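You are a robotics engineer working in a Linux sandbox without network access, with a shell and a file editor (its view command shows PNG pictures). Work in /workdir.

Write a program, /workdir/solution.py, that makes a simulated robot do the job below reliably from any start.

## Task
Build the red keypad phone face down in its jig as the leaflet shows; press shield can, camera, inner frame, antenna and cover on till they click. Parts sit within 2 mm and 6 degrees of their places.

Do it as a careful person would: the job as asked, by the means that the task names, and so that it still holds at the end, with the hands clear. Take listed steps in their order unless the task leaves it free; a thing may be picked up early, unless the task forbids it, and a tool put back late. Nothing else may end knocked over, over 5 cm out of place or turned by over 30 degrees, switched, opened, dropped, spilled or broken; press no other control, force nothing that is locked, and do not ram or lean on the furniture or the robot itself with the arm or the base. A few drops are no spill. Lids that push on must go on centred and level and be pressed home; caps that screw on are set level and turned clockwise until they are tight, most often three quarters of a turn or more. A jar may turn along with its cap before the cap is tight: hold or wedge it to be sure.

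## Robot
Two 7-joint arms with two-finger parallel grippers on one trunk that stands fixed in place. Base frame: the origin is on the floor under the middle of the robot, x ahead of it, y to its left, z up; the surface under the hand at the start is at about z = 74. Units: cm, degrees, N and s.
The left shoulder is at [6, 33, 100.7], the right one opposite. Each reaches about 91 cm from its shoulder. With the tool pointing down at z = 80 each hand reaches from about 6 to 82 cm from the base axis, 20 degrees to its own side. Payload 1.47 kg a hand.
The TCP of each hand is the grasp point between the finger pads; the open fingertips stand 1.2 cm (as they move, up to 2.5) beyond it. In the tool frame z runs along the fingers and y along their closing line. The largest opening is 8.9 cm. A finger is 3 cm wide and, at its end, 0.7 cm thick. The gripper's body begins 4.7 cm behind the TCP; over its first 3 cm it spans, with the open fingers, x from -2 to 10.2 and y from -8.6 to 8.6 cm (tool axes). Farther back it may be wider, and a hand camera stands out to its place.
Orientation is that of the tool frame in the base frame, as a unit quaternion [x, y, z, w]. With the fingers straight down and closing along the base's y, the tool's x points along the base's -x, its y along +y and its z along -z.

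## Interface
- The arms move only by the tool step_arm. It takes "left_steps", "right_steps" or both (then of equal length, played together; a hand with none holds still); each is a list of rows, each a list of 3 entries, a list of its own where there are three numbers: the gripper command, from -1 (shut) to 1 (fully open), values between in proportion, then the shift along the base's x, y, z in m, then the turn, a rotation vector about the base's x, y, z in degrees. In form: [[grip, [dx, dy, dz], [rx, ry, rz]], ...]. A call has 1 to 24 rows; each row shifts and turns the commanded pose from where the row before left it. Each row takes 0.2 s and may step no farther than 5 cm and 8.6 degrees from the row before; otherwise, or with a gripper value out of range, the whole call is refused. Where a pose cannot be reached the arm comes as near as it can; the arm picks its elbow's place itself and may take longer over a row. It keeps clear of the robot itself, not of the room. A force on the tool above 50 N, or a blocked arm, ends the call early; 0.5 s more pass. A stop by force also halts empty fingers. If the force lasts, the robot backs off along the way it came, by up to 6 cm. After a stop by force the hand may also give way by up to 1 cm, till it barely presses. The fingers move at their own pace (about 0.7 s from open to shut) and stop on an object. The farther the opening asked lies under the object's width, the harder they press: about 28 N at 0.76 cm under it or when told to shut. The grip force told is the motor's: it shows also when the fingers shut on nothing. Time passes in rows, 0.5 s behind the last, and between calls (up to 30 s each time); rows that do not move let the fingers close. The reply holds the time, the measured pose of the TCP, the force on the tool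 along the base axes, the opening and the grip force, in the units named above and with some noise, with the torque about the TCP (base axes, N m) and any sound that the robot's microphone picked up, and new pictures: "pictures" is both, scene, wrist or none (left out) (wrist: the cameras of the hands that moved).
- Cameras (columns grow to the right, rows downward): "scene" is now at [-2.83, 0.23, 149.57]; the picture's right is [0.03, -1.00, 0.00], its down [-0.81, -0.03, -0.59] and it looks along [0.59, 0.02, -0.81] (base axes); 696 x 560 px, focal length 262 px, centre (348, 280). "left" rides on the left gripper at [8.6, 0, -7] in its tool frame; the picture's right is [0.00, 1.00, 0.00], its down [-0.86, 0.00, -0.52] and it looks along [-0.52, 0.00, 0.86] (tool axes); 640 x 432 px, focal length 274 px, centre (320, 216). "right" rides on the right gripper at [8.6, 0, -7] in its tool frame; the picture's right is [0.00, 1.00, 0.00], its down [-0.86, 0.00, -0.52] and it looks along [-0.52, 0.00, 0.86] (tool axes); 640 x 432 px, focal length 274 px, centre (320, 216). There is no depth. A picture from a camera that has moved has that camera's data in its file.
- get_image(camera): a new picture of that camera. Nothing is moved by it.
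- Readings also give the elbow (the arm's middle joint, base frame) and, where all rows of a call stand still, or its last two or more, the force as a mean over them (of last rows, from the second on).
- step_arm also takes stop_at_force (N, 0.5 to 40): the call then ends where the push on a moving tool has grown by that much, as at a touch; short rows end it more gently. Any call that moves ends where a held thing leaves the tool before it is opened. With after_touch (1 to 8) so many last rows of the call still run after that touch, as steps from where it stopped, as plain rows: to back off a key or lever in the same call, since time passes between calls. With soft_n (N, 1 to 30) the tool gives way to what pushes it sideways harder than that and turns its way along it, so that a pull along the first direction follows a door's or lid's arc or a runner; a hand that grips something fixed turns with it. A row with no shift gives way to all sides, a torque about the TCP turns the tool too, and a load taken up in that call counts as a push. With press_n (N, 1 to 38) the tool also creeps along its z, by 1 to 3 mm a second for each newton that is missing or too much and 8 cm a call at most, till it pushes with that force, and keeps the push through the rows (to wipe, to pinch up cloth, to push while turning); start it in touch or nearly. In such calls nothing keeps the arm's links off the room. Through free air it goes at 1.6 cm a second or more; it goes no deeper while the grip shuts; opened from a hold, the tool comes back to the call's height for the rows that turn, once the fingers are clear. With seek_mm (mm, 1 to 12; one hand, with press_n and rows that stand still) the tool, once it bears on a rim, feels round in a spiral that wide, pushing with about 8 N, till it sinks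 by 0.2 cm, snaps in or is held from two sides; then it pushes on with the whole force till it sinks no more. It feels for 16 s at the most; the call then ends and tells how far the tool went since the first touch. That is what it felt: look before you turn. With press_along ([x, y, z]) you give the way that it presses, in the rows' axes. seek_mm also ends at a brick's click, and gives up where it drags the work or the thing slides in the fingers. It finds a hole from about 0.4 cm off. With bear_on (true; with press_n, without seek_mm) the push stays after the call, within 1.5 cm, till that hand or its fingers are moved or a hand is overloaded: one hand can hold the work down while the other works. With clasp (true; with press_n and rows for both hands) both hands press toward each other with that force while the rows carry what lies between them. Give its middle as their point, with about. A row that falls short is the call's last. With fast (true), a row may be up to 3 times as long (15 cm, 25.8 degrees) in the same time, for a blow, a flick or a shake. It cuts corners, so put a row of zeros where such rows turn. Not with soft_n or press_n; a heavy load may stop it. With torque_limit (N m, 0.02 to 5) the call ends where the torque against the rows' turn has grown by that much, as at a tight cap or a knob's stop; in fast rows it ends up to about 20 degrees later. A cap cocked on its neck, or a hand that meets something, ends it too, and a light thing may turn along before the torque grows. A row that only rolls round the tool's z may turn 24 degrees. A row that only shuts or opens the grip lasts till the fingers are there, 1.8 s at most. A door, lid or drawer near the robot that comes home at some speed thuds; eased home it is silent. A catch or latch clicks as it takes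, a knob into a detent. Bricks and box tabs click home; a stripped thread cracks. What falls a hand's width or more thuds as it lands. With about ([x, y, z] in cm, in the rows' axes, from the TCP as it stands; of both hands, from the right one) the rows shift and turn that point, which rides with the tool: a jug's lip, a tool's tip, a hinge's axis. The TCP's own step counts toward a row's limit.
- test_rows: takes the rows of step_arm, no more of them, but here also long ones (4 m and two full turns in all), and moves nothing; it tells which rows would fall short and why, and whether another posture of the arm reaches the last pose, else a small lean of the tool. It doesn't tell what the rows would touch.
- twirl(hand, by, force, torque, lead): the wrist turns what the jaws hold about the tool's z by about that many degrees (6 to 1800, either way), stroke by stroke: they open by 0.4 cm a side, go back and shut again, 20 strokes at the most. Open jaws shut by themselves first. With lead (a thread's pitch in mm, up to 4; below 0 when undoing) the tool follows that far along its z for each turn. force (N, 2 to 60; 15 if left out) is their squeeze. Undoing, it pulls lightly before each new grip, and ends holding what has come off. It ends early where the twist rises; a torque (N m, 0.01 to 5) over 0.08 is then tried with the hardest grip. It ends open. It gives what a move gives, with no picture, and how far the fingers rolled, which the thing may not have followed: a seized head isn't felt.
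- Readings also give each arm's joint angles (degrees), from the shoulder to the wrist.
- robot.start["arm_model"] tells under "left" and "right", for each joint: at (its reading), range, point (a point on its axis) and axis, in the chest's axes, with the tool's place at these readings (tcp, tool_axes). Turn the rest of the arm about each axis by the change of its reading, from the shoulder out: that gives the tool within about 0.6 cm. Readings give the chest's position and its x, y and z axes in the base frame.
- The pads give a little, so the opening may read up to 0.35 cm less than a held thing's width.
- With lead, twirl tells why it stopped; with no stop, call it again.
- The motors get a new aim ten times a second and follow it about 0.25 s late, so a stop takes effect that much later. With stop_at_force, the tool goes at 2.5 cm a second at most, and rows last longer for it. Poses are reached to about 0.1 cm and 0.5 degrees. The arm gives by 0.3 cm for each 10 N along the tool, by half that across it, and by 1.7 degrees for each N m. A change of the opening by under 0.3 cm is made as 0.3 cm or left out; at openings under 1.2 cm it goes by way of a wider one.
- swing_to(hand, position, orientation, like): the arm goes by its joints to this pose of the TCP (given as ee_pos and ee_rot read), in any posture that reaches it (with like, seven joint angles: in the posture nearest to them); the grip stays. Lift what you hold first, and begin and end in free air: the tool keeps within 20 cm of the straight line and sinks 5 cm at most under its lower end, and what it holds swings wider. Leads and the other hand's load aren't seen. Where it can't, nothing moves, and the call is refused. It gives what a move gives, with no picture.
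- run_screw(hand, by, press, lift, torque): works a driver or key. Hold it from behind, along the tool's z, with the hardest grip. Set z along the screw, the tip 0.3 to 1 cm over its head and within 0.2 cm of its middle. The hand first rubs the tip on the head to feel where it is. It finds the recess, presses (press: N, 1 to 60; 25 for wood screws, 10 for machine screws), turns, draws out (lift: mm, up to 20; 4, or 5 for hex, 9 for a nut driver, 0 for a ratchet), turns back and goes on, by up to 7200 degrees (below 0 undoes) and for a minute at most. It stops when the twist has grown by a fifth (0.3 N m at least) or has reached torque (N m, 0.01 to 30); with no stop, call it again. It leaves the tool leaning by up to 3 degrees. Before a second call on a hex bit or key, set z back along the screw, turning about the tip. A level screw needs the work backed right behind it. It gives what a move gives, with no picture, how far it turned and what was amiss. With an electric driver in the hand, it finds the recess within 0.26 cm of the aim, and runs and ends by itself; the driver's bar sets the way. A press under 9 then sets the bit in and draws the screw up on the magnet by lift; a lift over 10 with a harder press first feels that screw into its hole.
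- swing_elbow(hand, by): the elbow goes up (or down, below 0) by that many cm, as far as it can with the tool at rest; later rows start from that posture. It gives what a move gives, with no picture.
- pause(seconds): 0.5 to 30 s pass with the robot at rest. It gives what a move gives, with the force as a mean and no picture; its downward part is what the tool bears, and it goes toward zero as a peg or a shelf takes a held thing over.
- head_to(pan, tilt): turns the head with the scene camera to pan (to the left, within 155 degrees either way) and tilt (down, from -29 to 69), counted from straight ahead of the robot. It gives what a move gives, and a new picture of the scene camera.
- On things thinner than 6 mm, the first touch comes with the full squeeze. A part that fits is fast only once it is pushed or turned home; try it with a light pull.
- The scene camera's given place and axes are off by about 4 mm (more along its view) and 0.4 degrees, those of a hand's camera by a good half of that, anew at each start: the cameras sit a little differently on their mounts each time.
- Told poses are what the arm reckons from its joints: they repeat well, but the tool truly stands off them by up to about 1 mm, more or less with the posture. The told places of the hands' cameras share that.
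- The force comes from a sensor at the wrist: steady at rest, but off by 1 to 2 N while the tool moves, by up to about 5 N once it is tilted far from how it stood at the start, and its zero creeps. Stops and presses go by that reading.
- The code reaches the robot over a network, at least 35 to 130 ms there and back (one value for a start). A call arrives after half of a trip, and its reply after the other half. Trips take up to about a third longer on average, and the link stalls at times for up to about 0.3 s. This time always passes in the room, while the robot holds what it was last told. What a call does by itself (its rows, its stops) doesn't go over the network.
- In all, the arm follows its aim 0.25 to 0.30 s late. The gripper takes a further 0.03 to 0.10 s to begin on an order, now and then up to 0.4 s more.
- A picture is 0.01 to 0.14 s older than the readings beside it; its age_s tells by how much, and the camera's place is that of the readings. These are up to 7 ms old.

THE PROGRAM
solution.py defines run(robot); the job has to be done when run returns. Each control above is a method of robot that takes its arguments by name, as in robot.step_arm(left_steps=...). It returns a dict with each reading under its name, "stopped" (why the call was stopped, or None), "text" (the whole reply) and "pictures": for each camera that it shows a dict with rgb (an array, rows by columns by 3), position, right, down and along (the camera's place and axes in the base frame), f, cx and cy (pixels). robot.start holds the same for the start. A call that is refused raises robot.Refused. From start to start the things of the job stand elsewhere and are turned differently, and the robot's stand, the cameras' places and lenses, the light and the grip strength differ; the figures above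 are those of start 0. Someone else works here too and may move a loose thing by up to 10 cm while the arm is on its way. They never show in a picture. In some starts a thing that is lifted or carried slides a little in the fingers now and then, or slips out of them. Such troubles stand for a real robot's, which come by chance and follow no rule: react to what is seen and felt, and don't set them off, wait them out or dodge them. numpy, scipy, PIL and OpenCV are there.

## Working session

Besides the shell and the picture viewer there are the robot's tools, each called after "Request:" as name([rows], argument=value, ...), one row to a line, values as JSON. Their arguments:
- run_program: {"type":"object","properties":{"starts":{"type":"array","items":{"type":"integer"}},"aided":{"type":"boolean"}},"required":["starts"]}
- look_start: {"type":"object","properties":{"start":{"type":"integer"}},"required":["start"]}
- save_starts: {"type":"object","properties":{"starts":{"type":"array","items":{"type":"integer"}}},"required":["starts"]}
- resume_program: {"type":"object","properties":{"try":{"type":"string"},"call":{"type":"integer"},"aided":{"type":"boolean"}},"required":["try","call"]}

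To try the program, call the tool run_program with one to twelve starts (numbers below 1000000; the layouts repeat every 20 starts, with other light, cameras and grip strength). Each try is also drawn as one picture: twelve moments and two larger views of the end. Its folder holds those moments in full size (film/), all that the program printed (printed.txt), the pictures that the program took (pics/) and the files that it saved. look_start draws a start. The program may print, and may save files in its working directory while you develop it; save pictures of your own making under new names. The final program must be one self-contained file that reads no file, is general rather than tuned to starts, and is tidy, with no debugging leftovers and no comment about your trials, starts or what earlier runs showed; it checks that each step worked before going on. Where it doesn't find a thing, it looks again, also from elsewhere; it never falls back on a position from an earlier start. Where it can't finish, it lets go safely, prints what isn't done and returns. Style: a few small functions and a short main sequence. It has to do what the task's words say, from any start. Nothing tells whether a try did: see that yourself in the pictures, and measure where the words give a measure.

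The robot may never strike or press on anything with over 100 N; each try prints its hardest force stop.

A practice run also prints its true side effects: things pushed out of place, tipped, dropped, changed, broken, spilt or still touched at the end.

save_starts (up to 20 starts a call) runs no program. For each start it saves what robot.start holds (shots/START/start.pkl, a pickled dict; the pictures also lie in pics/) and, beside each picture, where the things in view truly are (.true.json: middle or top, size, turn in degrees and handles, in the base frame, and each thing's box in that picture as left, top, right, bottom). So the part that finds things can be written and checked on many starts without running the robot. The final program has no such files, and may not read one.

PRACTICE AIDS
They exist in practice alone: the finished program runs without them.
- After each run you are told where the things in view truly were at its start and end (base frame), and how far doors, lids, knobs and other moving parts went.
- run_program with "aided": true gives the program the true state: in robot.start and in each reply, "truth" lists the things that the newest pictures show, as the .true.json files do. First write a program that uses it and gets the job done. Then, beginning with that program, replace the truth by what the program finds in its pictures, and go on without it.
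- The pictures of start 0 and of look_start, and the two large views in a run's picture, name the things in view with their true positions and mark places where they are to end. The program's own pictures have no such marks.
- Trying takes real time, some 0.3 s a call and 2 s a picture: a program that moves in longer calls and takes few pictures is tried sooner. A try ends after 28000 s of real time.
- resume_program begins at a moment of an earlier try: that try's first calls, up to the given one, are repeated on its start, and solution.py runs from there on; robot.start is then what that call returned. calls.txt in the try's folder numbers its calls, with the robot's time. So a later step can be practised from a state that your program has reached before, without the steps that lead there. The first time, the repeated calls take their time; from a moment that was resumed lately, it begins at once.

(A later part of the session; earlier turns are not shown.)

Request:
run_program(starts=[4,5,6,7,8,9,11,12,13,14,16,17], aided=true)

```text
start 4: the program ran to its end; ended at 1389 s after 968 calls; force stops 0; side effects: none; picture: runs/060_start4/film.png
truly, at the start (base frame, cm): gold earpiece middle [42.0, -9.5, 75.5], turned -90.0 degrees; small screen middle [31.0, 27.5, 75.5], turned -90.0 degrees; white keymat middle [33.0, -1.5, 75.5], turned -90.0 degrees; green main board middle [44.5, 27.5, 75.5], turned -90.0 degrees; blue vibration motor middle [49.0, -9.5, 75.6], turned -90.0 degrees; yellow sim card middle [34.5, -10.0, 75.3], turned -90.0 degrees; round loudspeaker middle [42.0, -1.5, 75.5], turned -90.0 degrees; white battery pack middle [31.0, 19.0, 75.5], turned -90.0 degrees; shield can middle [49.0, -1.5, 75.2], turned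 -90.0 degrees; grey inner frame middle [51.7, 36.6, 75.0], turned -71.0 degrees; orange antenna middle [49.0, -17.0, 75.5], turned -90.0 degrees; red battery cover middle [33.2, 38.1, 75.4], turned -153.0 degrees; red face shell middle [44.0, 9.0, 75.9], turned -90.0 degrees; blue job board middle [40.0, 9.0, 75.9], turned -90.0 degrees; keypad phone leaflet middle [68.8, 6.1, 87.3], turned -91.0 degrees
truly, at the end (base frame, cm): red battery cover middle [44.0, 9.0, 76.4], turned -90.0 degrees; white usb lead middle [48.7, 70.3, 74.2]; white wide usb plug middle [46.6, 79.7, 74.4], turned 0.0 degrees; white small usb plug middle [50.8, 79.7, 74.4], turned 0.0 degrees
screen: dropped
shield can: it slipped out of the fingers
shield can: dropped
sim card: dropped
loudspeaker: dropped
battery: it slipped out of the fingers
The phone is built.

start 5: the program ran to its end; ended at 1017 s after 700 calls; force stops 0; side effects: none; picture: runs/060_start5/film.png
truly, at the start (base frame, cm): gold earpiece middle [57.0, -24.5, 75.5], turned -90.0 degrees; small screen middle [46.0, 12.5, 75.5], turned -90.0 degrees; white keymat middle [48.0, -16.5, 75.5], turned -90.0 degrees; green main board middle [59.5, 12.5, 75.5], turned -90.0 degrees; blue vibration motor middle [64.0, -24.5, 75.6], turned -90.0 degrees; yellow sim card middle [49.5, -25.0, 75.3], turned -90.0 degrees; round loudspeaker middle [57.0, -16.5, 75.5], turned -90.0 degrees; white battery pack middle [46.0, 4.0, 75.5], turned -90.0 degrees; shield can middle [64.0, -16.5, 75.2], turned -90.0 degrees; square camera middle [43.3, -6.2, 75.0], turned 83.0 degrees; grey inner frame middle [59.5, 4.0, 75.0], turned -90.0 degrees; orange antenna middle [64.0, -32.0, 75.5], turned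 -90.0 degrees; red battery cover middle [63.8, 28.5, 75.3], turned -179.0 degrees; blue job board middle [55.0, -6.0, 75.9], turned -90.0 degrees; red face shell middle [59.0, -6.0, 75.9], turned -90.0 degrees
truly, at the end (base frame, cm): green main board middle [59.0, -5.9, 76.0], turned -90.0 degrees; blue vibration motor middle [62.8, -7.6, 76.2], turned -90.0 degrees; yellow sim card middle [59.7, -5.9, 76.0], turned -90.0 degrees; round loudspeaker middle [57.0, -16.5, 75.5], turned -90.0 degrees; white battery pack middle [46.0, 4.0, 75.5], turned -90.0 degrees; shield can middle [55.2, -5.9, 76.1], turned -90.0 degrees; grey inner frame middle [45.3, -12.0, 75.0], turned -90.0 degrees; orange antenna middle [64.0, -32.0, 75.5], turned -90.0 degrees; red battery cover middle [63.9, 28.5, 75.3], turned -179.0 degrees; white usb lead middle [63.7, 55.3, 74.2]; white wide usb plug middle [61.6, 64.8, 74.4], turned 0.0 degrees; white small usb plug middle [65.8, 64.7, 74.4], turned 0.0 degrees
main board: dropped
inner frame: dropped
inner frame: the fingers missed it
inner frame: the fingers missed it
inner frame: the fingers missed it
inner frame: the fingers missed it
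inner frame: the fingers missed it
inner frame: the fingers missed it
inner frame: something is in the way of the fingers
inner frame: something is in the way of the fingers
Stopped at the inner frame: it could not be put in. Not put in: inner frame, antenna, loudspeaker, battery, cover

start 6: the program ran to its end; ended at 1364 s after 904 calls; force stops 0; side effects: none; picture: runs/060_start6/film.png
truly, at the start (base frame, cm): gold earpiece middle [42.0, -19.5, 75.5], turned -90.0 degrees; small screen middle [31.0, 17.5, 75.5], turned -90.0 degrees; white keymat middle [33.0, -11.5, 75.5], turned -90.0 degrees; green main board middle [44.5, 17.5, 75.5], turned -90.0 degrees; blue vibration motor middle [49.0, -19.5, 75.6], turned -90.0 degrees; yellow sim card middle [34.5, -20.0, 75.3], turned -90.0 degrees; round loudspeaker middle [42.0, -11.5, 75.5], turned -90.0 degrees; white battery pack middle [31.0, 9.0, 75.5], turned -90.0 degrees; shield can middle [49.0, -11.5, 75.2], turned -90.0 degrees; grey inner frame middle [44.5, 9.0, 75.0], turned -90.0 degrees; orange antenna middle [49.0, -27.0, 75.5], turned -90.0 degrees; red battery cover middle [49.7, 30.0, 75.4], turned -144.0 degrees; red face shell middle [44.0, -1.0, 75.9], turned -90.0 degrees; blue job board middle [40.0, -1.0, 75.9], turned -90.0 degrees; keypad phone leaflet middle [67.9, -1.2, 87.3], turned -88.0 degrees
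truly, at the end (base frame, cm): green main board middle [44.1, -0.9, 76.0], turned -90.0 degrees; blue vibration motor middle [48.0, -2.6, 76.2], turned -90.0 degrees; round loudspeaker middle [39.6, -0.6, 76.6], turned -89.0 degrees; white battery pack middle [44.1, -1.0, 76.7], turned -90.0 degrees; square camera middle [48.2, -0.9, 76.4], turned -180.0 degrees; grey inner frame middle [44.0, -1.0, 76.3], turned -90.0 degrees; orange antenna middle [49.4, -1.4, 76.7], turned -90.0 degrees; red battery cover middle [44.0, -1.0, 76.4], turned -90.0 degrees; white usb lead middle [48.7, 60.3, 74.2]; white wide usb plug middle [46.6, 69.7, 74.4], turned 0.0 degrees; white small usb plug middle [50.8, 69.7, 74.4], turned 0.0 degrees
screen: dropped
shield can: dropped
sim card: dropped
cover: dropped
The phone is built.

start 7: the program ran to its end; ended at 1386 s after 902 calls; force stops 0; side effects: none; picture: runs/060_start7/film.png
truly, at the start (base frame, cm): gold earpiece middle [42.0, -14.5, 75.5], turned -90.0 degrees; small screen middle [31.0, 22.5, 75.5], turned -90.0 degrees; white keymat middle [33.0, -6.5, 75.5], turned -90.0 degrees; green main board middle [44.5, 22.5, 75.5], turned -90.0 degrees; blue vibration motor middle [49.0, -14.5, 75.6], turned -90.0 degrees; yellow sim card middle [34.5, -15.0, 75.3], turned -90.0 degrees; round loudspeaker middle [42.0, -6.5, 75.5], turned -90.0 degrees; white battery pack middle [31.0, 14.0, 75.5], turned -90.0 degrees; shield can middle [49.0, -6.5, 75.2], turned -90.0 degrees; grey inner frame middle [48.3, 13.7, 75.0], turned -103.0 degrees; orange antenna middle [49.0, -22.0, 75.5], turned -90.0 degrees; red battery cover middle [44.6, 34.1, 75.4], turned 69.0 degrees; red face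 shell middle [44.0, 4.0, 75.9], turned -90.0 degrees; keypad phone leaflet middle [70.7, 1.6, 87.3], turned -98.0 degrees; blue job board middle [40.0, 4.0, 75.9], turned -90.0 degrees
truly, at the end (base frame, cm): red battery cover middle [44.0, 4.0, 76.4], turned -90.0 degrees; white usb lead middle [48.7, 65.3, 74.2]; white wide usb plug middle [46.6, 74.8, 74.4], turned 0.0 degrees; white small usb plug middle [50.8, 74.7, 74.4], turned 0.0 degrees
camera: dropped
sim card: dropped
motor: dropped
loudspeaker: dropped
The phone is built.

start 8: the program ran to its end; ended at 1214 s after 791 calls; force stops 0; side effects: none; picture: runs/060_start8/film.png
truly, at the start (base frame, cm): gold earpiece middle [47.0, -24.5, 75.5], turned -90.0 degrees; small screen middle [36.0, 12.5, 75.5], turned -90.0 degrees; white keymat middle [38.0, -16.5, 75.5], turned -90.0 degrees; green main board middle [49.5, 12.5, 75.5], turned -90.0 degrees; blue vibration motor middle [54.0, -24.5, 75.6], turned -90.0 degrees; yellow sim card middle [39.5, -25.0, 75.3], turned -90.0 degrees; round loudspeaker middle [47.0, -16.5, 75.5], turned -90.0 degrees; white battery pack middle [36.0, 4.0, 75.5], turned -90.0 degrees; shield can middle [54.0, -16.5, 75.2], turned -90.0 degrees; grey inner frame middle [49.5, 4.0, 75.0], turned -90.0 degrees; orange antenna middle [54.0, -32.0, 75.5], turned -90.0 degrees; red battery cover middle [54.0, 21.0, 75.4], turned 99.0 degrees; red face shell middle [49.0, -6.0, 75.9], turned -90.0 degrees; blue job board middle [45.0, -6.0, 75.9], turned -90.0 degrees; keypad phone leaflet middle [76.1, 3.5, 87.3], turned -94.0 degrees
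truly, at the end (base frame, cm): green main board middle [49.0, -6.0, 76.0], turned -90.0 degrees; yellow sim card middle [49.8, -6.0, 76.0], turned -91.0 degrees; round loudspeaker middle [47.0, -16.5, 75.5], turned -90.0 degrees; white battery pack middle [36.0, 4.0, 75.5], turned -90.0 degrees; shield can middle [45.2, -6.0, 76.1], turned -90.0 degrees; square camera middle [53.1, -6.0, 76.4], turned -88.0 degrees; grey inner frame middle [53.8, -12.0, 75.3], turned -88.0 degrees; orange antenna middle [54.1, -32.0, 75.5], turned -90.0 degrees; red battery cover middle [54.0, 21.0, 75.4], turned 99.0 degrees; white usb lead middle [53.7, 55.3, 74.2]; white wide usb plug middle [51.6, 64.8, 74.4], turned 0.0 degrees; white small usb plug middle [55.8, 64.7, 74.4], turned 0.0 degrees
earpiece: dropped
camera: dropped
sim card: dropped
inner frame: dropped
inner frame: the fingers missed it
inner frame: the fingers missed it
inner frame: the fingers missed it
inner frame: the fingers missed it
inner frame: the fingers missed it
inner frame: the fingers missed it
inner frame: the fingers missed it
inner frame: the fingers missed it
Stopped at the inner frame: it could not be put in. Not put in: inner frame, antenna, loudspeaker, battery, cover

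start 9: the program ran to its end; ended at 1187 s after 761 calls; force stops 0; side effects: none; picture: runs/060_start9/film.png
truly, at the start (base frame, cm): gold earpiece middle [42.0, -29.5, 75.5], turned -90.0 degrees; small screen middle [31.0, 7.5, 75.5], turned -90.0 degrees; white keymat middle [33.0, -21.5, 75.5], turned -90.0 degrees; green main board middle [44.5, 7.5, 75.5], turned -90.0 degrees; blue vibration motor middle [49.0, -29.5, 75.6], turned -90.0 degrees; yellow sim card middle [34.5, -30.0, 75.3], turned -90.0 degrees; round loudspeaker middle [42.0, -21.5, 75.5], turned -90.0 degrees; white battery pack middle [31.0, -1.0, 75.5], turned -90.0 degrees; shield can middle [49.0, -21.5, 75.2], turned -90.0 degrees; square camera middle [52.7, -33.5, 75.0], turned -12.0 degrees; grey inner frame middle [47.9, 22.6, 75.0], turned -148.0 degrees; orange antenna middle [49.0, -37.0, 75.5], turned -90.0 degrees; red battery cover middle [32.2, 16.9, 75.4], turned 111.0 degrees; red face shell middle [44.0, -11.0, 75.9], turned -90.0 degrees; blue job board middle [40.0, -11.0, 75.9], turned -90.0 degrees; keypad phone leaflet middle [70.6, -10.8, 87.3], turned -93.0 degrees
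truly, at the end (base frame, cm): green main board middle [44.0, -11.0, 76.0], turned -90.0 degrees; blue vibration motor middle [47.9, -12.7, 76.2], turned -90.0 degrees; yellow sim card middle [44.8, -10.9, 76.0], turned -90.0 degrees; round loudspeaker middle [39.7, -10.6, 76.6], turned -89.0 degrees; square camera middle [48.1, -11.0, 76.4], turned 0.0 degrees; grey inner frame middle [44.1, -11.0, 76.3], turned -90.0 degrees; red battery cover middle [44.1, -11.0, 76.4], turned -90.0 degrees; white usb lead middle [48.7, 50.3, 74.2]; white wide usb plug middle [46.6, 59.7, 74.4], turned 0.0 degrees; white small usb plug middle [50.8, 59.7, 74.4], turned 0.0 degrees; red face shell middle [44.1, -11.0, 75.9], turned -90.0 degrees
screen: dropped
earpiece: dropped
shield can: dropped
The phone is built.

start 11: the program ran to its end; ended at 2282 s after 1476 calls; force stops 0; side effects: none; picture: runs/060_start11/film.png
truly, at the start (base frame, cm): gold earpiece middle [42.0, -19.5, 75.5], turned -90.0 degrees; small screen middle [31.0, 17.5, 75.5], turned -90.0 degrees; white keymat middle [33.0, -11.5, 75.5], turned -90.0 degrees; green main board middle [44.5, 17.5, 75.5], turned -90.0 degrees; blue vibration motor middle [49.0, -19.5, 75.6], turned -90.0 degrees; yellow sim card middle [34.5, -20.0, 75.3], turned -90.0 degrees; round loudspeaker middle [42.0, -11.5, 75.5], turned -90.0 degrees; white battery pack middle [31.0, 9.0, 75.5], turned -90.0 degrees; shield can middle [49.0, -11.5, 75.2], turned -90.0 degrees; grey inner frame middle [48.0, 9.7, 75.0], turned 82.0 degrees; orange antenna middle [49.0, -27.0, 75.5], turned -90.0 degrees; red battery cover middle [51.4, 32.5, 75.1], turned 64.0 degrees; red face shell middle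 [44.0, -1.0, 75.9], turned -90.0 degrees; blue job board middle [40.0, -1.0, 75.9], turned -90.0 degrees; keypad phone leaflet middle [70.6, -3.4, 87.3], turned -93.0 degrees
truly, at the end (base frame, cm): green main board middle [44.1, -1.0, 76.0], turned -90.0 degrees; blue vibration motor middle [48.0, -2.7, 76.2], turned -90.0 degrees; round loudspeaker middle [39.7, -0.5, 76.6], turned -74.0 degrees; white battery pack middle [44.1, -0.9, 76.7], turned -90.0 degrees; square camera middle [48.2, -1.0, 76.4], turned 180.0 degrees; grey inner frame middle [44.1, -1.0, 76.3], turned -90.0 degrees; orange antenna middle [49.4, -1.4, 76.8], turned -90.0 degrees; red battery cover middle [44.1, -1.0, 76.4], turned -90.0 degrees; white usb lead middle [48.7, 60.3, 74.2]; white wide usb plug middle [46.6, 69.8, 74.4], turned 0.0 degrees; white small usb plug middle [50.8, 69.7, 74.4], turned 0.0 degrees
keymat: dropped
shield can: dropped
antenna: it was not seen in its place
antenna: it was not found
antenna: it was not found
antenna: it was not found
antenna: it was not found
antenna: it was not found
antenna: it was not found
antenna: it was not found
loudspeaker: dropped
loudspeaker: the fingers could not reach it
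loudspeaker: the fingers could not reach it
loudspeaker: the fingers could not reach it
loudspeaker: the fingers missed it
The phone is built.

start 12: the program ran to its end; ended at 1345 s after 926 calls; force stops 1, the hardest at 50 N; side effects: none; picture: runs/060_start12/film.png
truly, at the start (base frame, cm): gold earpiece middle [42.0, -24.5, 75.5], turned -90.0 degrees; small screen middle [31.0, 12.5, 75.5], turned -90.0 degrees; white keymat middle [33.0, -16.5, 75.5], turned -90.0 degrees; green main board middle [44.5, 12.5, 75.5], turned -90.0 degrees; blue vibration motor middle [49.0, -24.5, 75.6], turned -90.0 degrees; yellow sim card middle [34.5, -25.0, 75.3], turned -90.0 degrees; round loudspeaker middle [42.0, -16.5, 75.5], turned -90.0 degrees; white battery pack middle [31.0, 4.0, 75.5], turned -90.0 degrees; shield can middle [49.0, -16.5, 75.2], turned -90.0 degrees; square camera middle [31.3, -28.1, 75.0], turned 76.0 degrees; grey inner frame middle [44.5, 4.0, 75.0], turned -90.0 degrees; orange antenna middle [49.0, -32.0, 75.5], turned -90.0 degrees; red battery cover middle [39.1, 24.9, 75.4], turned -141.0 degrees; red face shell middle [44.0, -6.0, 75.9], turned -90.0 degrees; blue job board middle [40.0, -6.0, 75.9], turned -90.0 degrees; keypad phone leaflet middle [70.7, -11.7, 87.3], turned -90.0 degrees
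truly, at the end (base frame, cm): red battery cover middle [44.0, -5.9, 76.4], turned -90.0 degrees; white usb lead middle [48.7, 55.3, 74.2]; white wide usb plug middle [46.6, 64.8, 74.4], turned 0.0 degrees; white small usb plug middle [50.8, 64.7, 74.4], turned 0.0 degrees
screen: dropped
main board: dropped
battery: dropped
battery: the fingers missed it
battery: the fingers missed it
battery: the fingers missed it
battery: it slipped out of the fingers
The phone is built.

start 13: the program ran to its end; ended at 1685 s after 1120 calls; force stops 1, the hardest at 50 N; side effects: none; picture: runs/060_start13/film.png
truly, at the start (base frame, cm): gold earpiece middle [47.0, -19.5, 75.5], turned -90.0 degrees; small screen middle [36.0, 17.5, 75.5], turned -90.0 degrees; white keymat middle [38.0, -11.5, 75.5], turned -90.0 degrees; green main board middle [49.5, 17.5, 75.5], turned -90.0 degrees; blue vibration motor middle [54.0, -19.5, 75.6], turned -90.0 degrees; yellow sim card middle [39.5, -20.0, 75.3], turned -90.0 degrees; round loudspeaker middle [47.0, -11.5, 75.5], turned -90.0 degrees; white battery pack middle [36.0, 9.0, 75.5], turned -90.0 degrees; shield can middle [54.0, -11.5, 75.2], turned -90.0 degrees; square camera middle [60.4, -26.1, 75.0], turned 168.0 degrees; grey inner frame middle [49.5, 9.0, 75.0], turned -90.0 degrees; orange antenna middle [54.0, -27.0, 75.5], turned -90.0 degrees; red battery cover middle [46.8, 28.8, 75.4], turned 50.0 degrees; blue job board middle [45.0, -1.0, 75.9], turned -90.0 degrees; red face shell middle [49.0, -1.0, 75.9], turned -90.0 degrees
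truly, at the end (base frame, cm): square camera middle [59.2, -4.1, 75.2], turned -18.0 degrees; red battery cover middle [49.0, -0.9, 76.4], turned -90.0 degrees; white usb lead middle [53.7, 60.3, 74.2]; white wide usb plug middle [51.6, 69.8, 74.4], turned 0.0 degrees; white small usb plug middle [55.8, 69.7, 74.4], turned 0.0 degrees
keymat: dropped
camera: dropped
camera: the fingers missed it
camera: the fingers missed it
camera: the fingers missed it
camera: the hand could not get there
camera: the fingers missed it
camera: the hand could not get there
camera: the fingers missed it
camera: the fingers missed it
inner frame: dropped
battery: it did not go into its seat
The phone is built.

start 14: the program ran to its end; ended at 1189 s after 831 calls; force stops 0; side effects: none; picture: runs/060_start14/film.png
truly, at the start (base frame, cm): gold earpiece middle [42.0, -24.5, 75.5], turned -90.0 degrees; small screen middle [31.0, 12.5, 75.5], turned -90.0 degrees; white keymat middle [33.0, -16.5, 75.5], turned -90.0 degrees; green main board middle [44.5, 12.5, 75.5], turned -90.0 degrees; blue vibration motor middle [49.0, -24.5, 75.6], turned -90.0 degrees; yellow sim card middle [34.5, -25.0, 75.3], turned -90.0 degrees; round loudspeaker middle [42.0, -16.5, 75.5], turned -90.0 degrees; white battery pack middle [31.0, 4.0, 75.5], turned -90.0 degrees; shield can middle [49.0, -16.5, 75.2], turned -90.0 degrees; grey inner frame middle [44.5, 4.0, 75.0], turned -90.0 degrees; orange antenna middle [49.0, -32.0, 75.5], turned -90.0 degrees; red battery cover middle [46.9, 22.1, 75.4], turned -77.0 degrees; red face shell middle [44.0, -6.0, 75.9], turned -90.0 degrees; keypad phone leaflet middle [69.1, 2.0, 87.3], turned -86.0 degrees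; blue job board middle [40.0, -6.0, 75.9], turned -90.0 degrees
truly, at the end (base frame, cm): red battery cover middle [44.0, -5.9, 76.4], turned -90.0 degrees; white usb lead middle [48.7, 55.3, 74.2]; white wide usb plug middle [46.6, 64.8, 74.4], turned 0.0 degrees; white small usb plug middle [50.8, 64.7, 74.4], turned 0.0 degrees
camera: dropped
motor: dropped
battery: dropped
The phone is built.

start 16: the program ran to its end; ended at 1028 s after 651 calls; force stops 0; side effects: none; picture: runs/060_start16/film.png
truly, at the start (base frame, cm): gold earpiece middle [42.0, -9.5, 75.5], turned -90.0 degrees; small screen middle [31.0, 27.5, 75.5], turned -90.0 degrees; white keymat middle [33.0, -1.5, 75.5], turned -90.0 degrees; green main board middle [44.5, 27.5, 75.5], turned -90.0 degrees; blue vibration motor middle [49.0, -9.5, 75.6], turned -90.0 degrees; yellow sim card middle [34.5, -10.0, 75.3], turned -90.0 degrees; round loudspeaker middle [42.0, -1.5, 75.5], turned -90.0 degrees; white battery pack middle [31.0, 19.0, 75.5], turned -90.0 degrees; shield can middle [49.0, -1.5, 75.2], turned -90.0 degrees; square camera middle [57.3, -21.4, 74.4], turned -177.0 degrees; grey inner frame middle [44.5, 19.0, 75.0], turned -90.0 degrees; orange antenna middle [49.0, -17.0, 75.5], turned -90.0 degrees; red battery cover middle [40.7, 38.0, 75.4], turned -117.0 degrees; keypad phone leaflet middle [69.9, 1.3, 87.3], turned -93.0 degrees; red face shell middle [44.0, 9.0, 75.9], turned -90.0 degrees; blue job board middle [40.0, 9.0, 75.9], turned -90.0 degrees
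truly, at the end (base frame, cm): green main board middle [44.0, 9.0, 76.2], turned -90.0 degrees; blue vibration motor middle [49.0, -9.5, 75.6], turned -90.0 degrees; yellow sim card middle [34.5, -10.0, 75.3], turned -90.0 degrees; round loudspeaker middle [42.0, -1.5, 75.5], turned -90.0 degrees; white battery pack middle [31.0, 19.0, 75.5], turned -90.0 degrees; shield can middle [49.0, -1.5, 75.2], turned -90.0 degrees; grey inner frame middle [44.5, 19.0, 75.0], turned -90.0 degrees; red battery cover middle [40.7, 38.0, 75.4], turned -117.0 degrees; white usb lead middle [48.7, 70.3, 74.2]; white wide usb plug middle [46.6, 79.8, 74.4], turned 0.0 degrees; white small usb plug middle [50.8, 79.7, 74.4], turned 0.0 degrees
screen: it slipped out of the fingers
screen: it slipped out of the fingers
screen: the fingers missed it
screen: it slipped out of the fingers
screen: the fingers missed it
screen: the fingers missed it
screen: the fingers missed it
screen: the fingers missed it
screen: the fingers missed it
main board: dropped
main board: it did not go into its seat
main board: the fingers could not reach it
main board: the fingers could not reach it
main board: the fingers could not reach it
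main board: the fingers could not reach it
main board: the fingers could not reach it
main board: the fingers missed it
main board: the fingers could not reach it
Stopped at the main board: it could not be put in. Not put in: main board, shield can, camera, sim card, motor, inner frame, antenna, loudspeaker, battery, cover

start 17: the program ran to its end; ended at 2613 s after 1569 calls; force stops 0; side effects: none; picture: runs/060_start17/film.png
truly, at the start (base frame, cm): gold earpiece middle [67.0, -24.5, 75.5], turned -90.0 degrees; small screen middle [56.0, 12.5, 75.5], turned -90.0 degrees; white keymat middle [58.0, -16.5, 75.5], turned -90.0 degrees; green main board middle [69.5, 12.5, 75.5], turned -90.0 degrees; blue vibration motor middle [74.0, -24.5, 75.6], turned -90.0 degrees; yellow sim card middle [59.5, -25.0, 75.3], turned -90.0 degrees; round loudspeaker middle [67.0, -16.5, 75.5], turned -90.0 degrees; white battery pack middle [56.0, 4.0, 75.5], turned -90.0 degrees; shield can middle [74.0, -16.5, 75.2], turned -90.0 degrees; square camera middle [53.6, -10.8, 75.0], turned -165.0 degrees; grey inner frame middle [69.5, 4.0, 75.0], turned -90.0 degrees; orange antenna middle [74.0, -32.0, 75.5], turned -90.0 degrees; red battery cover middle [60.8, 24.7, 75.4], turned 131.0 degrees; blue job board middle [65.0, -6.0, 75.9], turned -90.0 degrees; red face shell middle [69.0, -6.0, 75.9], turned -90.0 degrees
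truly, at the end (base frame, cm): yellow sim card middle [73.5, -11.5, 75.0], turned -90.0 degrees; red battery cover middle [68.1, -6.6, 76.4], turned -90.0 degrees; white usb lead middle [73.7, 55.3, 74.2]; white wide usb plug middle [71.6, 64.8, 74.4], turned 0.0 degrees
keymat: dropped
earpiece: dropped
earpiece: the fingers missed it
earpiece: the fingers missed it
earpiece: the fingers missed it
earpiece: the fingers missed it
earpiece: the fingers missed it
earpiece: the fingers missed it
sim card: dropped
sim card: the fingers could not reach it
sim card: the fingers could not reach it
sim card: the fingers could not reach it
sim card: the fingers could not reach it
sim card: the fingers could not reach it
sim card: the fingers could not reach it
sim card: the fingers could not reach it
sim card: the fingers could not reach it
loudspeaker: dropped
The phone is built.
```

```bash
cd /workdir; for f in runs/060*/log.txt; do echo "# $f"; grep -E 'PLAN|DROP|FAILED|TROUBLE|STOPPED' $f | grep -v 'TROUBLE dropped' | cut -c1-130 | sed 's/np.str_//g'; done
```

```text
# runs/060_start11/log.txt
  66 PLAN [('shield can'), ('loudspeaker'), ('keymat')]
  67 DROP 6/10 hand [-2.99 -0.  ]
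 316 DROP 4/8 hand [-3.8   0.03]
 361    STOPPED stopped in row 2 (right hand): the held thing left the tool; the commanded pose is now the measured one
 622 TROUBLE it was not seen in its place
 688 TROUBLE it was not found
 750 TROUBLE it was not found
 812 TROUBLE it was not found
 874 TROUBLE it was not found
 936 TROUBLE it was not found
 998 TROUBLE it was not found
1060 TROUBLE it was not found
1066 FAILED antenna too long T[49.4, -1.3, 76.8] y0 t0 [76.5, 77.0]
1086 DROP 3/8 hand [-4.36  0.42]
1123 TROUBLE the fingers could not reach it
1160 TROUBLE the fingers could not reach it
1197 TROUBLE the fingers could not reach it
1219    STOPPED stopped in row 2 (left hand): the held thing left the tool; the commanded pose is now the measured one
1220 TROUBLE the fingers missed it
# runs/060_start12/log.txt
  64 PLAN [('screen'), ('battery'), ('main board')]
 125 DROP 0/13 hand [-10.1   11.84]
 258 DROP 7/10 hand [-0.04  0.07]
 445    STOPPED stopped in row 2 (right hand): the force on the tool passed its limit at 50 N (the readings are from after the sto
 536    STOPPED stopped in row 4 (right hand): it sank and bears again, or is held from two sides; the commanded pose is now the m
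 694 DROP 5/12 hand [ 4.45 -5.05]
 731    STOPPED stopped in row 2 (right hand): the held thing left the tool; the commanded pose is now the measured one
 731 TROUBLE the fingers missed it
 751    STOPPED stopped in row 2 (right hand): the held thing left the tool; the commanded pose is now the measured one
 752 TROUBLE the fingers missed it
 772    STOPPED stopped in row 2 (right hand): the held thing left the tool; the commanded pose is now the measured one
 773 TROUBLE the fingers missed it
 795 TROUBLE it slipped out of the fingers
# runs/060_start13/log.txt
  64 PLAN [('inner frame'), ('keymat'), ('camera')]
  65 DROP 6/10 hand [-2.88  0.07]
 359 DROP 9/12 hand [ 4.07 -0.06]
 382 TROUBLE the fingers missed it
 406 TROUBLE the fingers missed it
 421    STOPPED stopped in row 19 (right hand): the force on the tool passed its limit at 50 N (the readings are from after the st
 433 TROUBLE the fingers missed it
 451 TROUBLE the hand could not get there
 475 TROUBLE the fingers missed it
 493 TROUBLE the hand could not get there
 519 TROUBLE the fingers missed it
 547 TROUBLE the fingers missed it
 553 FAILED camera it could not be put in T[59.2, -4.2, 75.2] y72 t90 [74.6, 75.8]
 664 DROP 4/8 hand [ 0.08 -0.03]
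 980 TROUBLE it did not go into its seat
# runs/060_start14/log.txt
  67 PLAN [('camera'), ('battery'), ('motor')]
 339 DROP 3/12 hand [ 4.77 -4.13]
 482 DROP 6/10 hand [ 3.92 -2.3 ]
 539    STOPPED stopped in row 4 (right hand): it sank and bears again, or is held from two sides; the commanded pose is now the m
 700 DROP 9/12 hand [-0.07  0.01]
# runs/060_start16/log.txt
  67 PLAN [('main board'), ('inner frame'), ('battery'), 'sim card']
 110 TROUBLE it slipped out of the fingers
 143 TROUBLE it slipped out of the fingers
 163    STOPPED stopped in row 2 (left hand): the held thing left the tool; the commanded pose is now the measured one
 164 TROUBLE the fingers missed it
 187 TROUBLE it slipped out of the fingers
 210    STOPPED stopped in row 2 (left hand): the held thing left the tool; the commanded pose is now the measured one
 211 TROUBLE the fingers missed it
 234    STOPPED stopped in row 2 (left hand): the held thing left the tool; the commanded pose is now the measured one
 235 TROUBLE the fingers missed it
 255    STOPPED stopped in row 2 (left hand): the held thing left the tool; the commanded pose is now the measured one
 256 TROUBLE the fingers missed it
 279    STOPPED stopped in row 2 (left hand): the held thing left the tool; the commanded pose is now the measured one
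 280 TROUBLE the fingers missed it
 303    STOPPED stopped in row 2 (left hand): the held thing left the tool; the commanded pose is now the measured one
 304 TROUBLE the fingers missed it
 310 FAILED screen it could not be put in T[45.5, 9.5, 75.7] y0 t4 [75.4, 76.1]
 379 DROP 1/10 hand [3.47 8.32]
 518 TROUBLE it did not go into its seat
 535 TROUBLE the fingers could not reach it
 552 TROUBLE the fingers could not reach it
 569 TROUBLE the fingers could not reach it
 586 TROUBLE the fingers could not reach it
 603 TROUBLE the fingers could not reach it
 620 TROUBLE the fingers missed it
 637 TROUBLE the fingers could not reach it
 643 FAILED main board it could not be put in T[44.0, 9.0, 76.2] y0 t0 [76.0, 76.4]
# runs/060_start17/log.txt
 107 PLAN [('earpiece'), ('loudspeaker'), ('keymat'), 'sim card']
 108 DROP 7/10 hand [-2.86  0.01]
 260 DROP 4/11 hand [ 9.77 -4.9 ]
 333 TROUBLE the fingers missed it
 406 TROUBLE the fingers missed it
 483 TROUBLE the fingers missed it
 556 TROUBLE the fingers missed it
 629 TROUBLE the fingers missed it
 702 TROUBLE the fingers missed it
 708 FAILED earpiece too long T[66.9, -15.9, 75.0] y2 t90 [74.6, 75.5]
 874 DROP 8/12 hand [0.83 0.02]
 903 TROUBLE the fingers could not reach it
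 932 TROUBLE the fingers could not reach it
 961 TROUBLE the fingers could not reach it
 990 TROUBLE the fingers could not reach it
1019 TROUBLE the fingers could not reach it
1048 TROUBLE the fingers could not reach it
1077 TROUBLE the fingers could not reach it
1106 TROUBLE the fingers could not reach it
1112 FAILED sim card it could not be put in T[65.7, -11.5, 75.0] y0 t15 [74.6, 75.4]
1263 DROP 1/8 hand [ 0.06 -4.56]
# runs/060_start4/log.txt
  69 PLAN [('shield can'), ('loudspeaker'), ('screen'), 'sim card']
 110 DROP 6/11 hand [ 2.13 -0.08]
 289 TROUBLE it slipped out of the fingers
 313 DROP 5/8 hand [-3.78 -0.06]
 464 DROP 9/14 hand [ 0.72 -0.03]
 649    STOPPED stopped in row 4 (right hand): it sank and bears again, or is held from two sides; the commanded pose is now the m
 789 DROP 0/10 hand [-0.93 -2.51]
 868 TROUBLE it slipped out of the fingers
# runs/060_start5/log.txt
  63 PLAN [('loudspeaker'), ('main board'), ('inner frame')]
 215 DROP 0/10 hand [ 2.46 11.78]
 441    STOPPED stopped in row 4 (right hand): it sank and bears again, or is held from two sides; the commanded pose is now the m
 469 DROP 6/10 hand [-0.07 -0.01]
 493 TROUBLE the fingers missed it
 517 TROUBLE the fingers missed it
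 541 TROUBLE the fingers missed it
 564    STOPPED stopped in row 2 (right hand): the held thing left the tool; the commanded pose is now the measured one
 565 TROUBLE the fingers missed it
 589 TROUBLE the fingers missed it
 612    STOPPED stopped in row 2 (right hand): the held thing left the tool; the commanded pose is now the measured one
 613 TROUBLE the fingers missed it
 651 TROUBLE something is in the way of the fingers
 686 TROUBLE something is in the way of the fingers
 692 FAILED inner frame it could not be put in T[45.3, -12.0, 75.0] y0 t0 [74.6, 75.4]
# runs/060_start6/log.txt
  65 PLAN [('screen'), ('cover'), ('shield can'), 'sim card']
 109 DROP 5/11 hand [-0.31  2.22]
 307 DROP 2/8 hand [-1.54 -2.47]
 463 DROP 2/12 hand [ 0.35 -9.63]
 823 DROP 5/16 hand [-1.43  5.71]
# runs/060_start7/log.txt
  68 PLAN [('motor'), ('camera'), ('loudspeaker'), 'sim card']
 327 DROP 4/12 hand [8.63 5.04]
 422 DROP 7/12 hand [ 0.88 -0.05]
 561 DROP 2/10 hand [-1.14 -6.79]
 615    STOPPED stopped in row 4 (left hand): it sank and bears again, or is held from two sides; the commanded pose is now the me
 733 DROP 3/8 hand [-4.32  0.37]
# runs/060_start8/log.txt
  68 PLAN [('earpiece'), ('camera'), ('inner frame'), 'sim card']
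 162 DROP 0/11 hand [  2.62 -13.06]
 368 DROP 2/12 hand [ 1.23 -3.39]
 474 DROP 1/12 hand [ -2.13 -11.91]
 585 DROP 6/10 hand [-0.01  0.01]
 609 TROUBLE the fingers missed it
 632    STOPPED stopped in row 2 (right hand): the held thing left the tool; the commanded pose is now the measured one
 633 TROUBLE the fingers missed it
 656    STOPPED stopped in row 2 (right hand): the held thing left the tool; the commanded pose is now the measured one
 657 TROUBLE the fingers missed it
 680    STOPPED stopped in row 2 (right hand): the held thing left the tool; the commanded pose is now the measured one
 681 TROUBLE the fingers missed it
 704    STOPPED stopped in row 2 (right hand): the held thing left the tool; the commanded pose is now the measured one
 705 TROUBLE the fingers missed it
 728    STOPPED stopped in row 2 (right hand): the held thing left the tool; the commanded pose is now the measured one
 729 TROUBLE the fingers missed it
 752    STOPPED stopped in row 2 (right hand): the held thing left the tool; the commanded pose is now the measured one
 753 TROUBLE the fingers missed it
 777 TROUBLE the fingers missed it
 783 FAILED inner frame it could not be put in T[53.8, -12.0, 75.3] y2 t7 [74.6, 76.0]
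# runs/060_start9/log.txt
  63 PLAN [('screen'), ('shield can'), ('earpiece')]
 107 DROP 6/13 hand [-2.94 -4.53]
 206 DROP 7/11 hand [ 5.17 -0.08]
 326 DROP 5/8 hand [-3.76  0.09]
 535    STOPPED stopped in row 4 (right hand): it sank and bears again, or is held from two sides; the commanded pose is now the m
```

```bash
cd /workdir && p(){ awk -v a=$2 -v b=$3 '$1>=a && $1<=b' runs/060_start$1/log.txt | sed -E 's/ +/ /g; s/-0\.00|0\.00/0/g; s/\b0\./\./g' | cut -c1-135; echo; }; p 11 590 690; p 5 469 566; p 8 585 635; p 16 88 212
```

```text
 598 gap 2.61 2.58
 603 held [-.07 .11 0|.1 -.8 -.2] .38
 603 base [-.01 -.06 0|.0 .0 -.1] .67
 609 down .19 [.01 .07]
 622 base [-.04 .02 0|.0 .0 .3] .70
 622 LOOK [-.13 0 .40|-6.6 -4.3 -4.6] .39 T[49.4, -1.3, 76.8] y0 t0 [76.5, 77.0]
 622 TROUBLE it was not seen in its place
 632 found right [49.43 -1.26 76.95|.4 -48.6 -.5] t48 .37 T[49.4, -1.3, 76.8] y0 t0 [76.5, 77.0]
 648 found right [49.76 -1.25 76.79|.0 .0 -.0] t0 .42 T[49.4, -1.3, 76.8] y0 t0 [76.5, 77.0]
 652 found right [34.68 9.63 72.47|.8 54.5 .3] t54 .36 T[49.4, -1.3, 76.8] y0 t0 [76.5, 77.0]
 672 found right [49.35 -1.27 77.05|.0 .0 -.3] t0 .42 T[49.4, -1.3, 76.8] y0 t0 [76.5, 77.0]
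 676 found right [33.46 9.31 75.92|.1 54.0 .2] t54 .36 T[49.4, -1.3, 76.8] y0 t0 [76.5, 77.0]
 688 TROUBLE it was not found

 469 DROP 6/10 hand [-.07 -.01]
 469 TROUBLE dropped
 479 found right [62.97 -9.55 76.01|23.9 .0 1.2] t23 .85 T[63.0, -9.5, 76.0] y1 t24 [74.6, 77.3]
 486 reach [6.05 0 0|-.0 .3 .0] .31
 489 reach [3.03 0 0|-.0 .3 .0] -.23
 493 gap 4.51 5.10
 493 TROUBLE the fingers missed it
 503 found right [63.28 -9.61 76.03|24.1 2.5 12.1] t24 .80 T[63.3, -9.5, 76.0] y12 t24 [74.6, 77.4]
 510 reach [6.05 0 0|.0 .1 .0] .23
 513 reach [0 0 0|.0 .1 .0] -.28
 517 gap 4.3 5.10
 517 TROUBLE the fingers missed it
 527 found right [63.35 -9.69 76.01|23.7 2.5 12.3] t23 .82 T[63.3, -9.6, 76.0] y12 t24 [74.6, 77.3]
 534 reach [6.05 0 0|.0 .1 -.0] .30
 537 reach [3.02 0 0|.0 .1 -.0] -.23
 541 gap 4.51 5.10
 541 TROUBLE the fingers missed it
 551 found right [63.52 -9.58 76.02|23.8 3.9 19.6] t24 .84 T[63.5, -9.5, 76.0] y20 t24 [74.6, 77.4]
 558 reach [6.05 0 0|-.0 .3 -.0] .23
 561 reach [0 0 0|-.0 .3 -.0] -.28
 564 STOPPED stopped in row 2 (right hand): the held thing left the tool; the commanded pose is now the measured one
 565 gap 4.3 5.10
 565 TROUBLE the fingers missed it

 585 DROP 6/10 hand [-.01 .01]
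 585 TROUBLE dropped
 595 found right [53.56 -12.17 75.40|6.6 -.4 -2.3] t6 .83 T[53.4, -12.1, 75.3] y-2 t7 [74.6, 76.0]
 602 reach [6.05 0 0|-.0 .3 .0] 1.65
 605 reach [3.03 0 0|-.0 .3 .0] -.36
 609 gap 4.29 5.10
 609 TROUBLE the fingers missed it
 619 found right [53.59 -12.04 75.39|6.6 -.3 -.4] t6 .85 T[53.5, -12.0, 75.3] y0 t7 [74.6, 76.0]
 626 reach [6.05 0 0|.0 .3 .0] 1.55
 629 reach [3.03 0 0|.0 .3 .0] -.36
 632 STOPPED stopped in row 2 (right hand): the held thing left the tool; the commanded pose is now the measured one
 633 gap 4.6 5.10
 633 TROUBLE the fingers missed it

 88 base [.01 -.01 0|.0 .0 .0] .83
 88 LOOK [-.04 0 .04|-.2 -.4 -.0] .89 T[41.1, 9.0, 75.5] y0 t0 [75.2, 75.7]
 91 FEEL -.03
 92 OK keymat
 92 ===== screen 277
 96 found left [31.01 27.48 75.61|.0 .0 .0] t0 .92 T[31.0, 27.5, 75.5] y0 t0 [75.3, 75.6]
 109 gap 4.6 4.60
 110 TROUBLE it slipped out of the fingers
 120 found left [31.27 27.52 75.61|.0 .0 2.4] t0 .93 T[31.3, 27.5, 75.5] y2 t0 [75.3, 75.6]
 133 gap 4.6 4.60
 138 held [-.01 -.02 -.02|.0 -.4 .0] .98
 138 base [-.01 0 0|.0 .0 .1] .78
 143 TROUBLE it slipped out of the fingers
 153 found left [46.11 8.95 75.85|-3.7 -.2 .3] t3 .85 T[46.1, 9.0, 75.7] y0 t4 [75.4, 76.0]
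 160 reach [0 0 0|2.9 -2.9 90.0] -.29
 163 STOPPED stopped in row 2 (left hand): the held thing left the tool; the commanded pose is now the measured one
 164 gap 3.81 4.60
 164 TROUBLE the fingers missed it
 174 found left [46.11 8.88 75.84|-3.8 -.4 -.2] t3 .86 T[46.1, 8.9, 75.7] y0 t4 [75.4, 76.0]
 181 reach [0 0 0|3.0 -3.0 90.0] -.27
 185 gap 4.6 4.60
 186 lay at [-13.80 0 -.45|.0 .0 -.1]
 187 TROUBLE it slipped out of the fingers
 197 found left [45.29 9.03 75.86|.3 3.5 1.0] t3 .84 T[45.2, 9.0, 75.7] y1 t4 [75.4, 76.1]
 204 reach [0 0 0|.0 -3.5 .0] -.12
 207 reach [-1.15 0 0|.0 -3.5 .0] -.21
 210 STOPPED stopped in row 2 (left hand): the held thing left the tool; the commanded pose is now the measured one
 211 gap 2.97 3.80
 211 TROUBLE the fingers missed it
```

```bash
cd /workdir && grep -h -A8 '===== antenna' runs/060_start*/log.txt runs/048*/log.txt | grep -E 'found|held|LOOK' | awk '{printf "%s %s; ", $2, ($2=="found"? $10 $11:$8)} END{print ""}' | cut -c1-1500; python - <<'E'
import cv2,glob,numpy as np
fs=sorted(glob.glob('runs/060_start11/o0[56]*antenna*'))[:4]
cv2.imwrite('v/a.jpg',np.vstack([cv2.imread(f) for f in fs][:4])); print(fs)
E
```

```text
found 0.64T[49.0,; held 0.38; LOOK 0.39; found 0.76T[49.0,; held 0.30; LOOK 0.60; found 1.00T[54.0,; held 0.86; LOOK 0.97; found 0.99T[49.0,; held 0.94; LOOK 0.92; found 0.82T[65.2,; held 0.71; LOOK 0.73; found 1.00T[49.0,; held 0.82; LOOK 0.98; found 0.99T[49.0,; held 0.79; LOOK 0.94; found 0.99T[49.0,; held 1.00; LOOK 0.96; found 0.99T[49.0,; held 0.97; LOOK 0.98; found 0.90; held 0.34; LOOK 0.80; found 1.00; held 0.92; LOOK 0.83; found 0.89; held 0.53; LOOK 0.86; found 1.00; held 0.88; LOOK 0.97; found 0.94; held 0.70; LOOK 0.88; found 0.99; held 0.98; LOOK 0.97; found 1.00; held 1.00; LOOK 0.96; found 0.98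; held 0.97; LOOK 0.96; found 1.00; held 0.89; LOOK 0.96; found 1.00; held 0.68; LOOK 0.91; found 0.99; held 0.84; LOOK 0.86; 
['runs/060_start11/o0585_found_antenna.jpg', 'runs/060_start11/o0603_held_antenna.jpg', 'runs/060_start11/o0622_seat_antenna.jpg', 'runs/060_start11/o0632_found_antenna.jpg']
```

View /workdir/v/a.jpg

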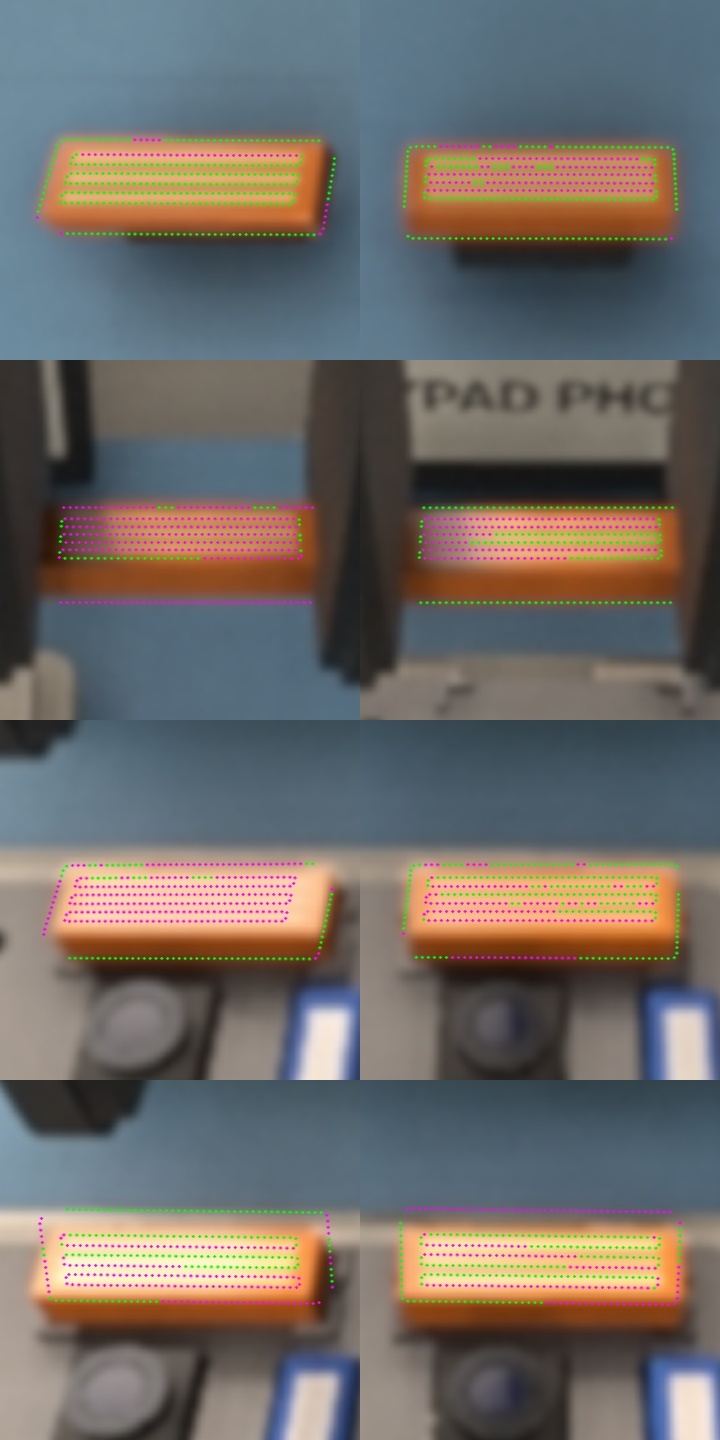

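```bash
cd /workdir && ls runs/060_start11/pics/*.json | sed 's/.*\///; s/.json//' | sort -n | tr '\n' ' ' | cut -c1-1400; echo; grep -c pictures runs/060_start11/calls.txt; sed -n 583,586p runs/060_start11/calls.txt
```

```text
000_left 000_right 000_scene 006_scene 008_left 011_left 016_right 018_right 021_right 023_right 025_right 028_right 031_right 042_left 044_left 046_left 049_left 052_left 063_right 065_right 089_right 091_right 094_right 096_right 098_right 101_right 119_right 121_right 137_right 139_right 157_right 160_right 169_left 171_left 190_left 192_left 216_left 218_left 227_right 229_right 246_right 248_right 274_right 276_right 284_right 286_right 295_left 297_left 312_left 314_left 329_left 331_left 340_right 342_right 363_right 365_right 367_right 369_right 371_right 373_right 389_right 391_right 410_right 412_right 433_right 435_right 445_right 447_right 467_right 469_right 485_right 487_right 497_right 499_right 515_right 517_right 536_right 538_right 545_right 547_right 563_right 565_right 584_right 586_right 594_left 596_left 613_left 615_left 623_left 626_left 637_right 639_right 656_right 658_right 675_right 677_right 681_right 683_right 685_right 687_right 692_left 694_left 698_right 700_right 702_right 704_right 706_right 708_right 712_left 714_left 716_left 721_right 723_right 725_right 727_right 729_right 731_right 733_right 737_left 739_left 743_right 745_right 749_right 751_right 756_left 758_left 762_right 764_right 766_right 768_right 770_right 772_right 776_left 778_left 780_left 785_right 787_right 789_right 791_right 793_right 795_right 797_right 801_left 803_left 

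0
583 846.6 s step_arm
584 848.2 s step_arm
585 849.0 s step_arm
586 851.7 s step_arm
```

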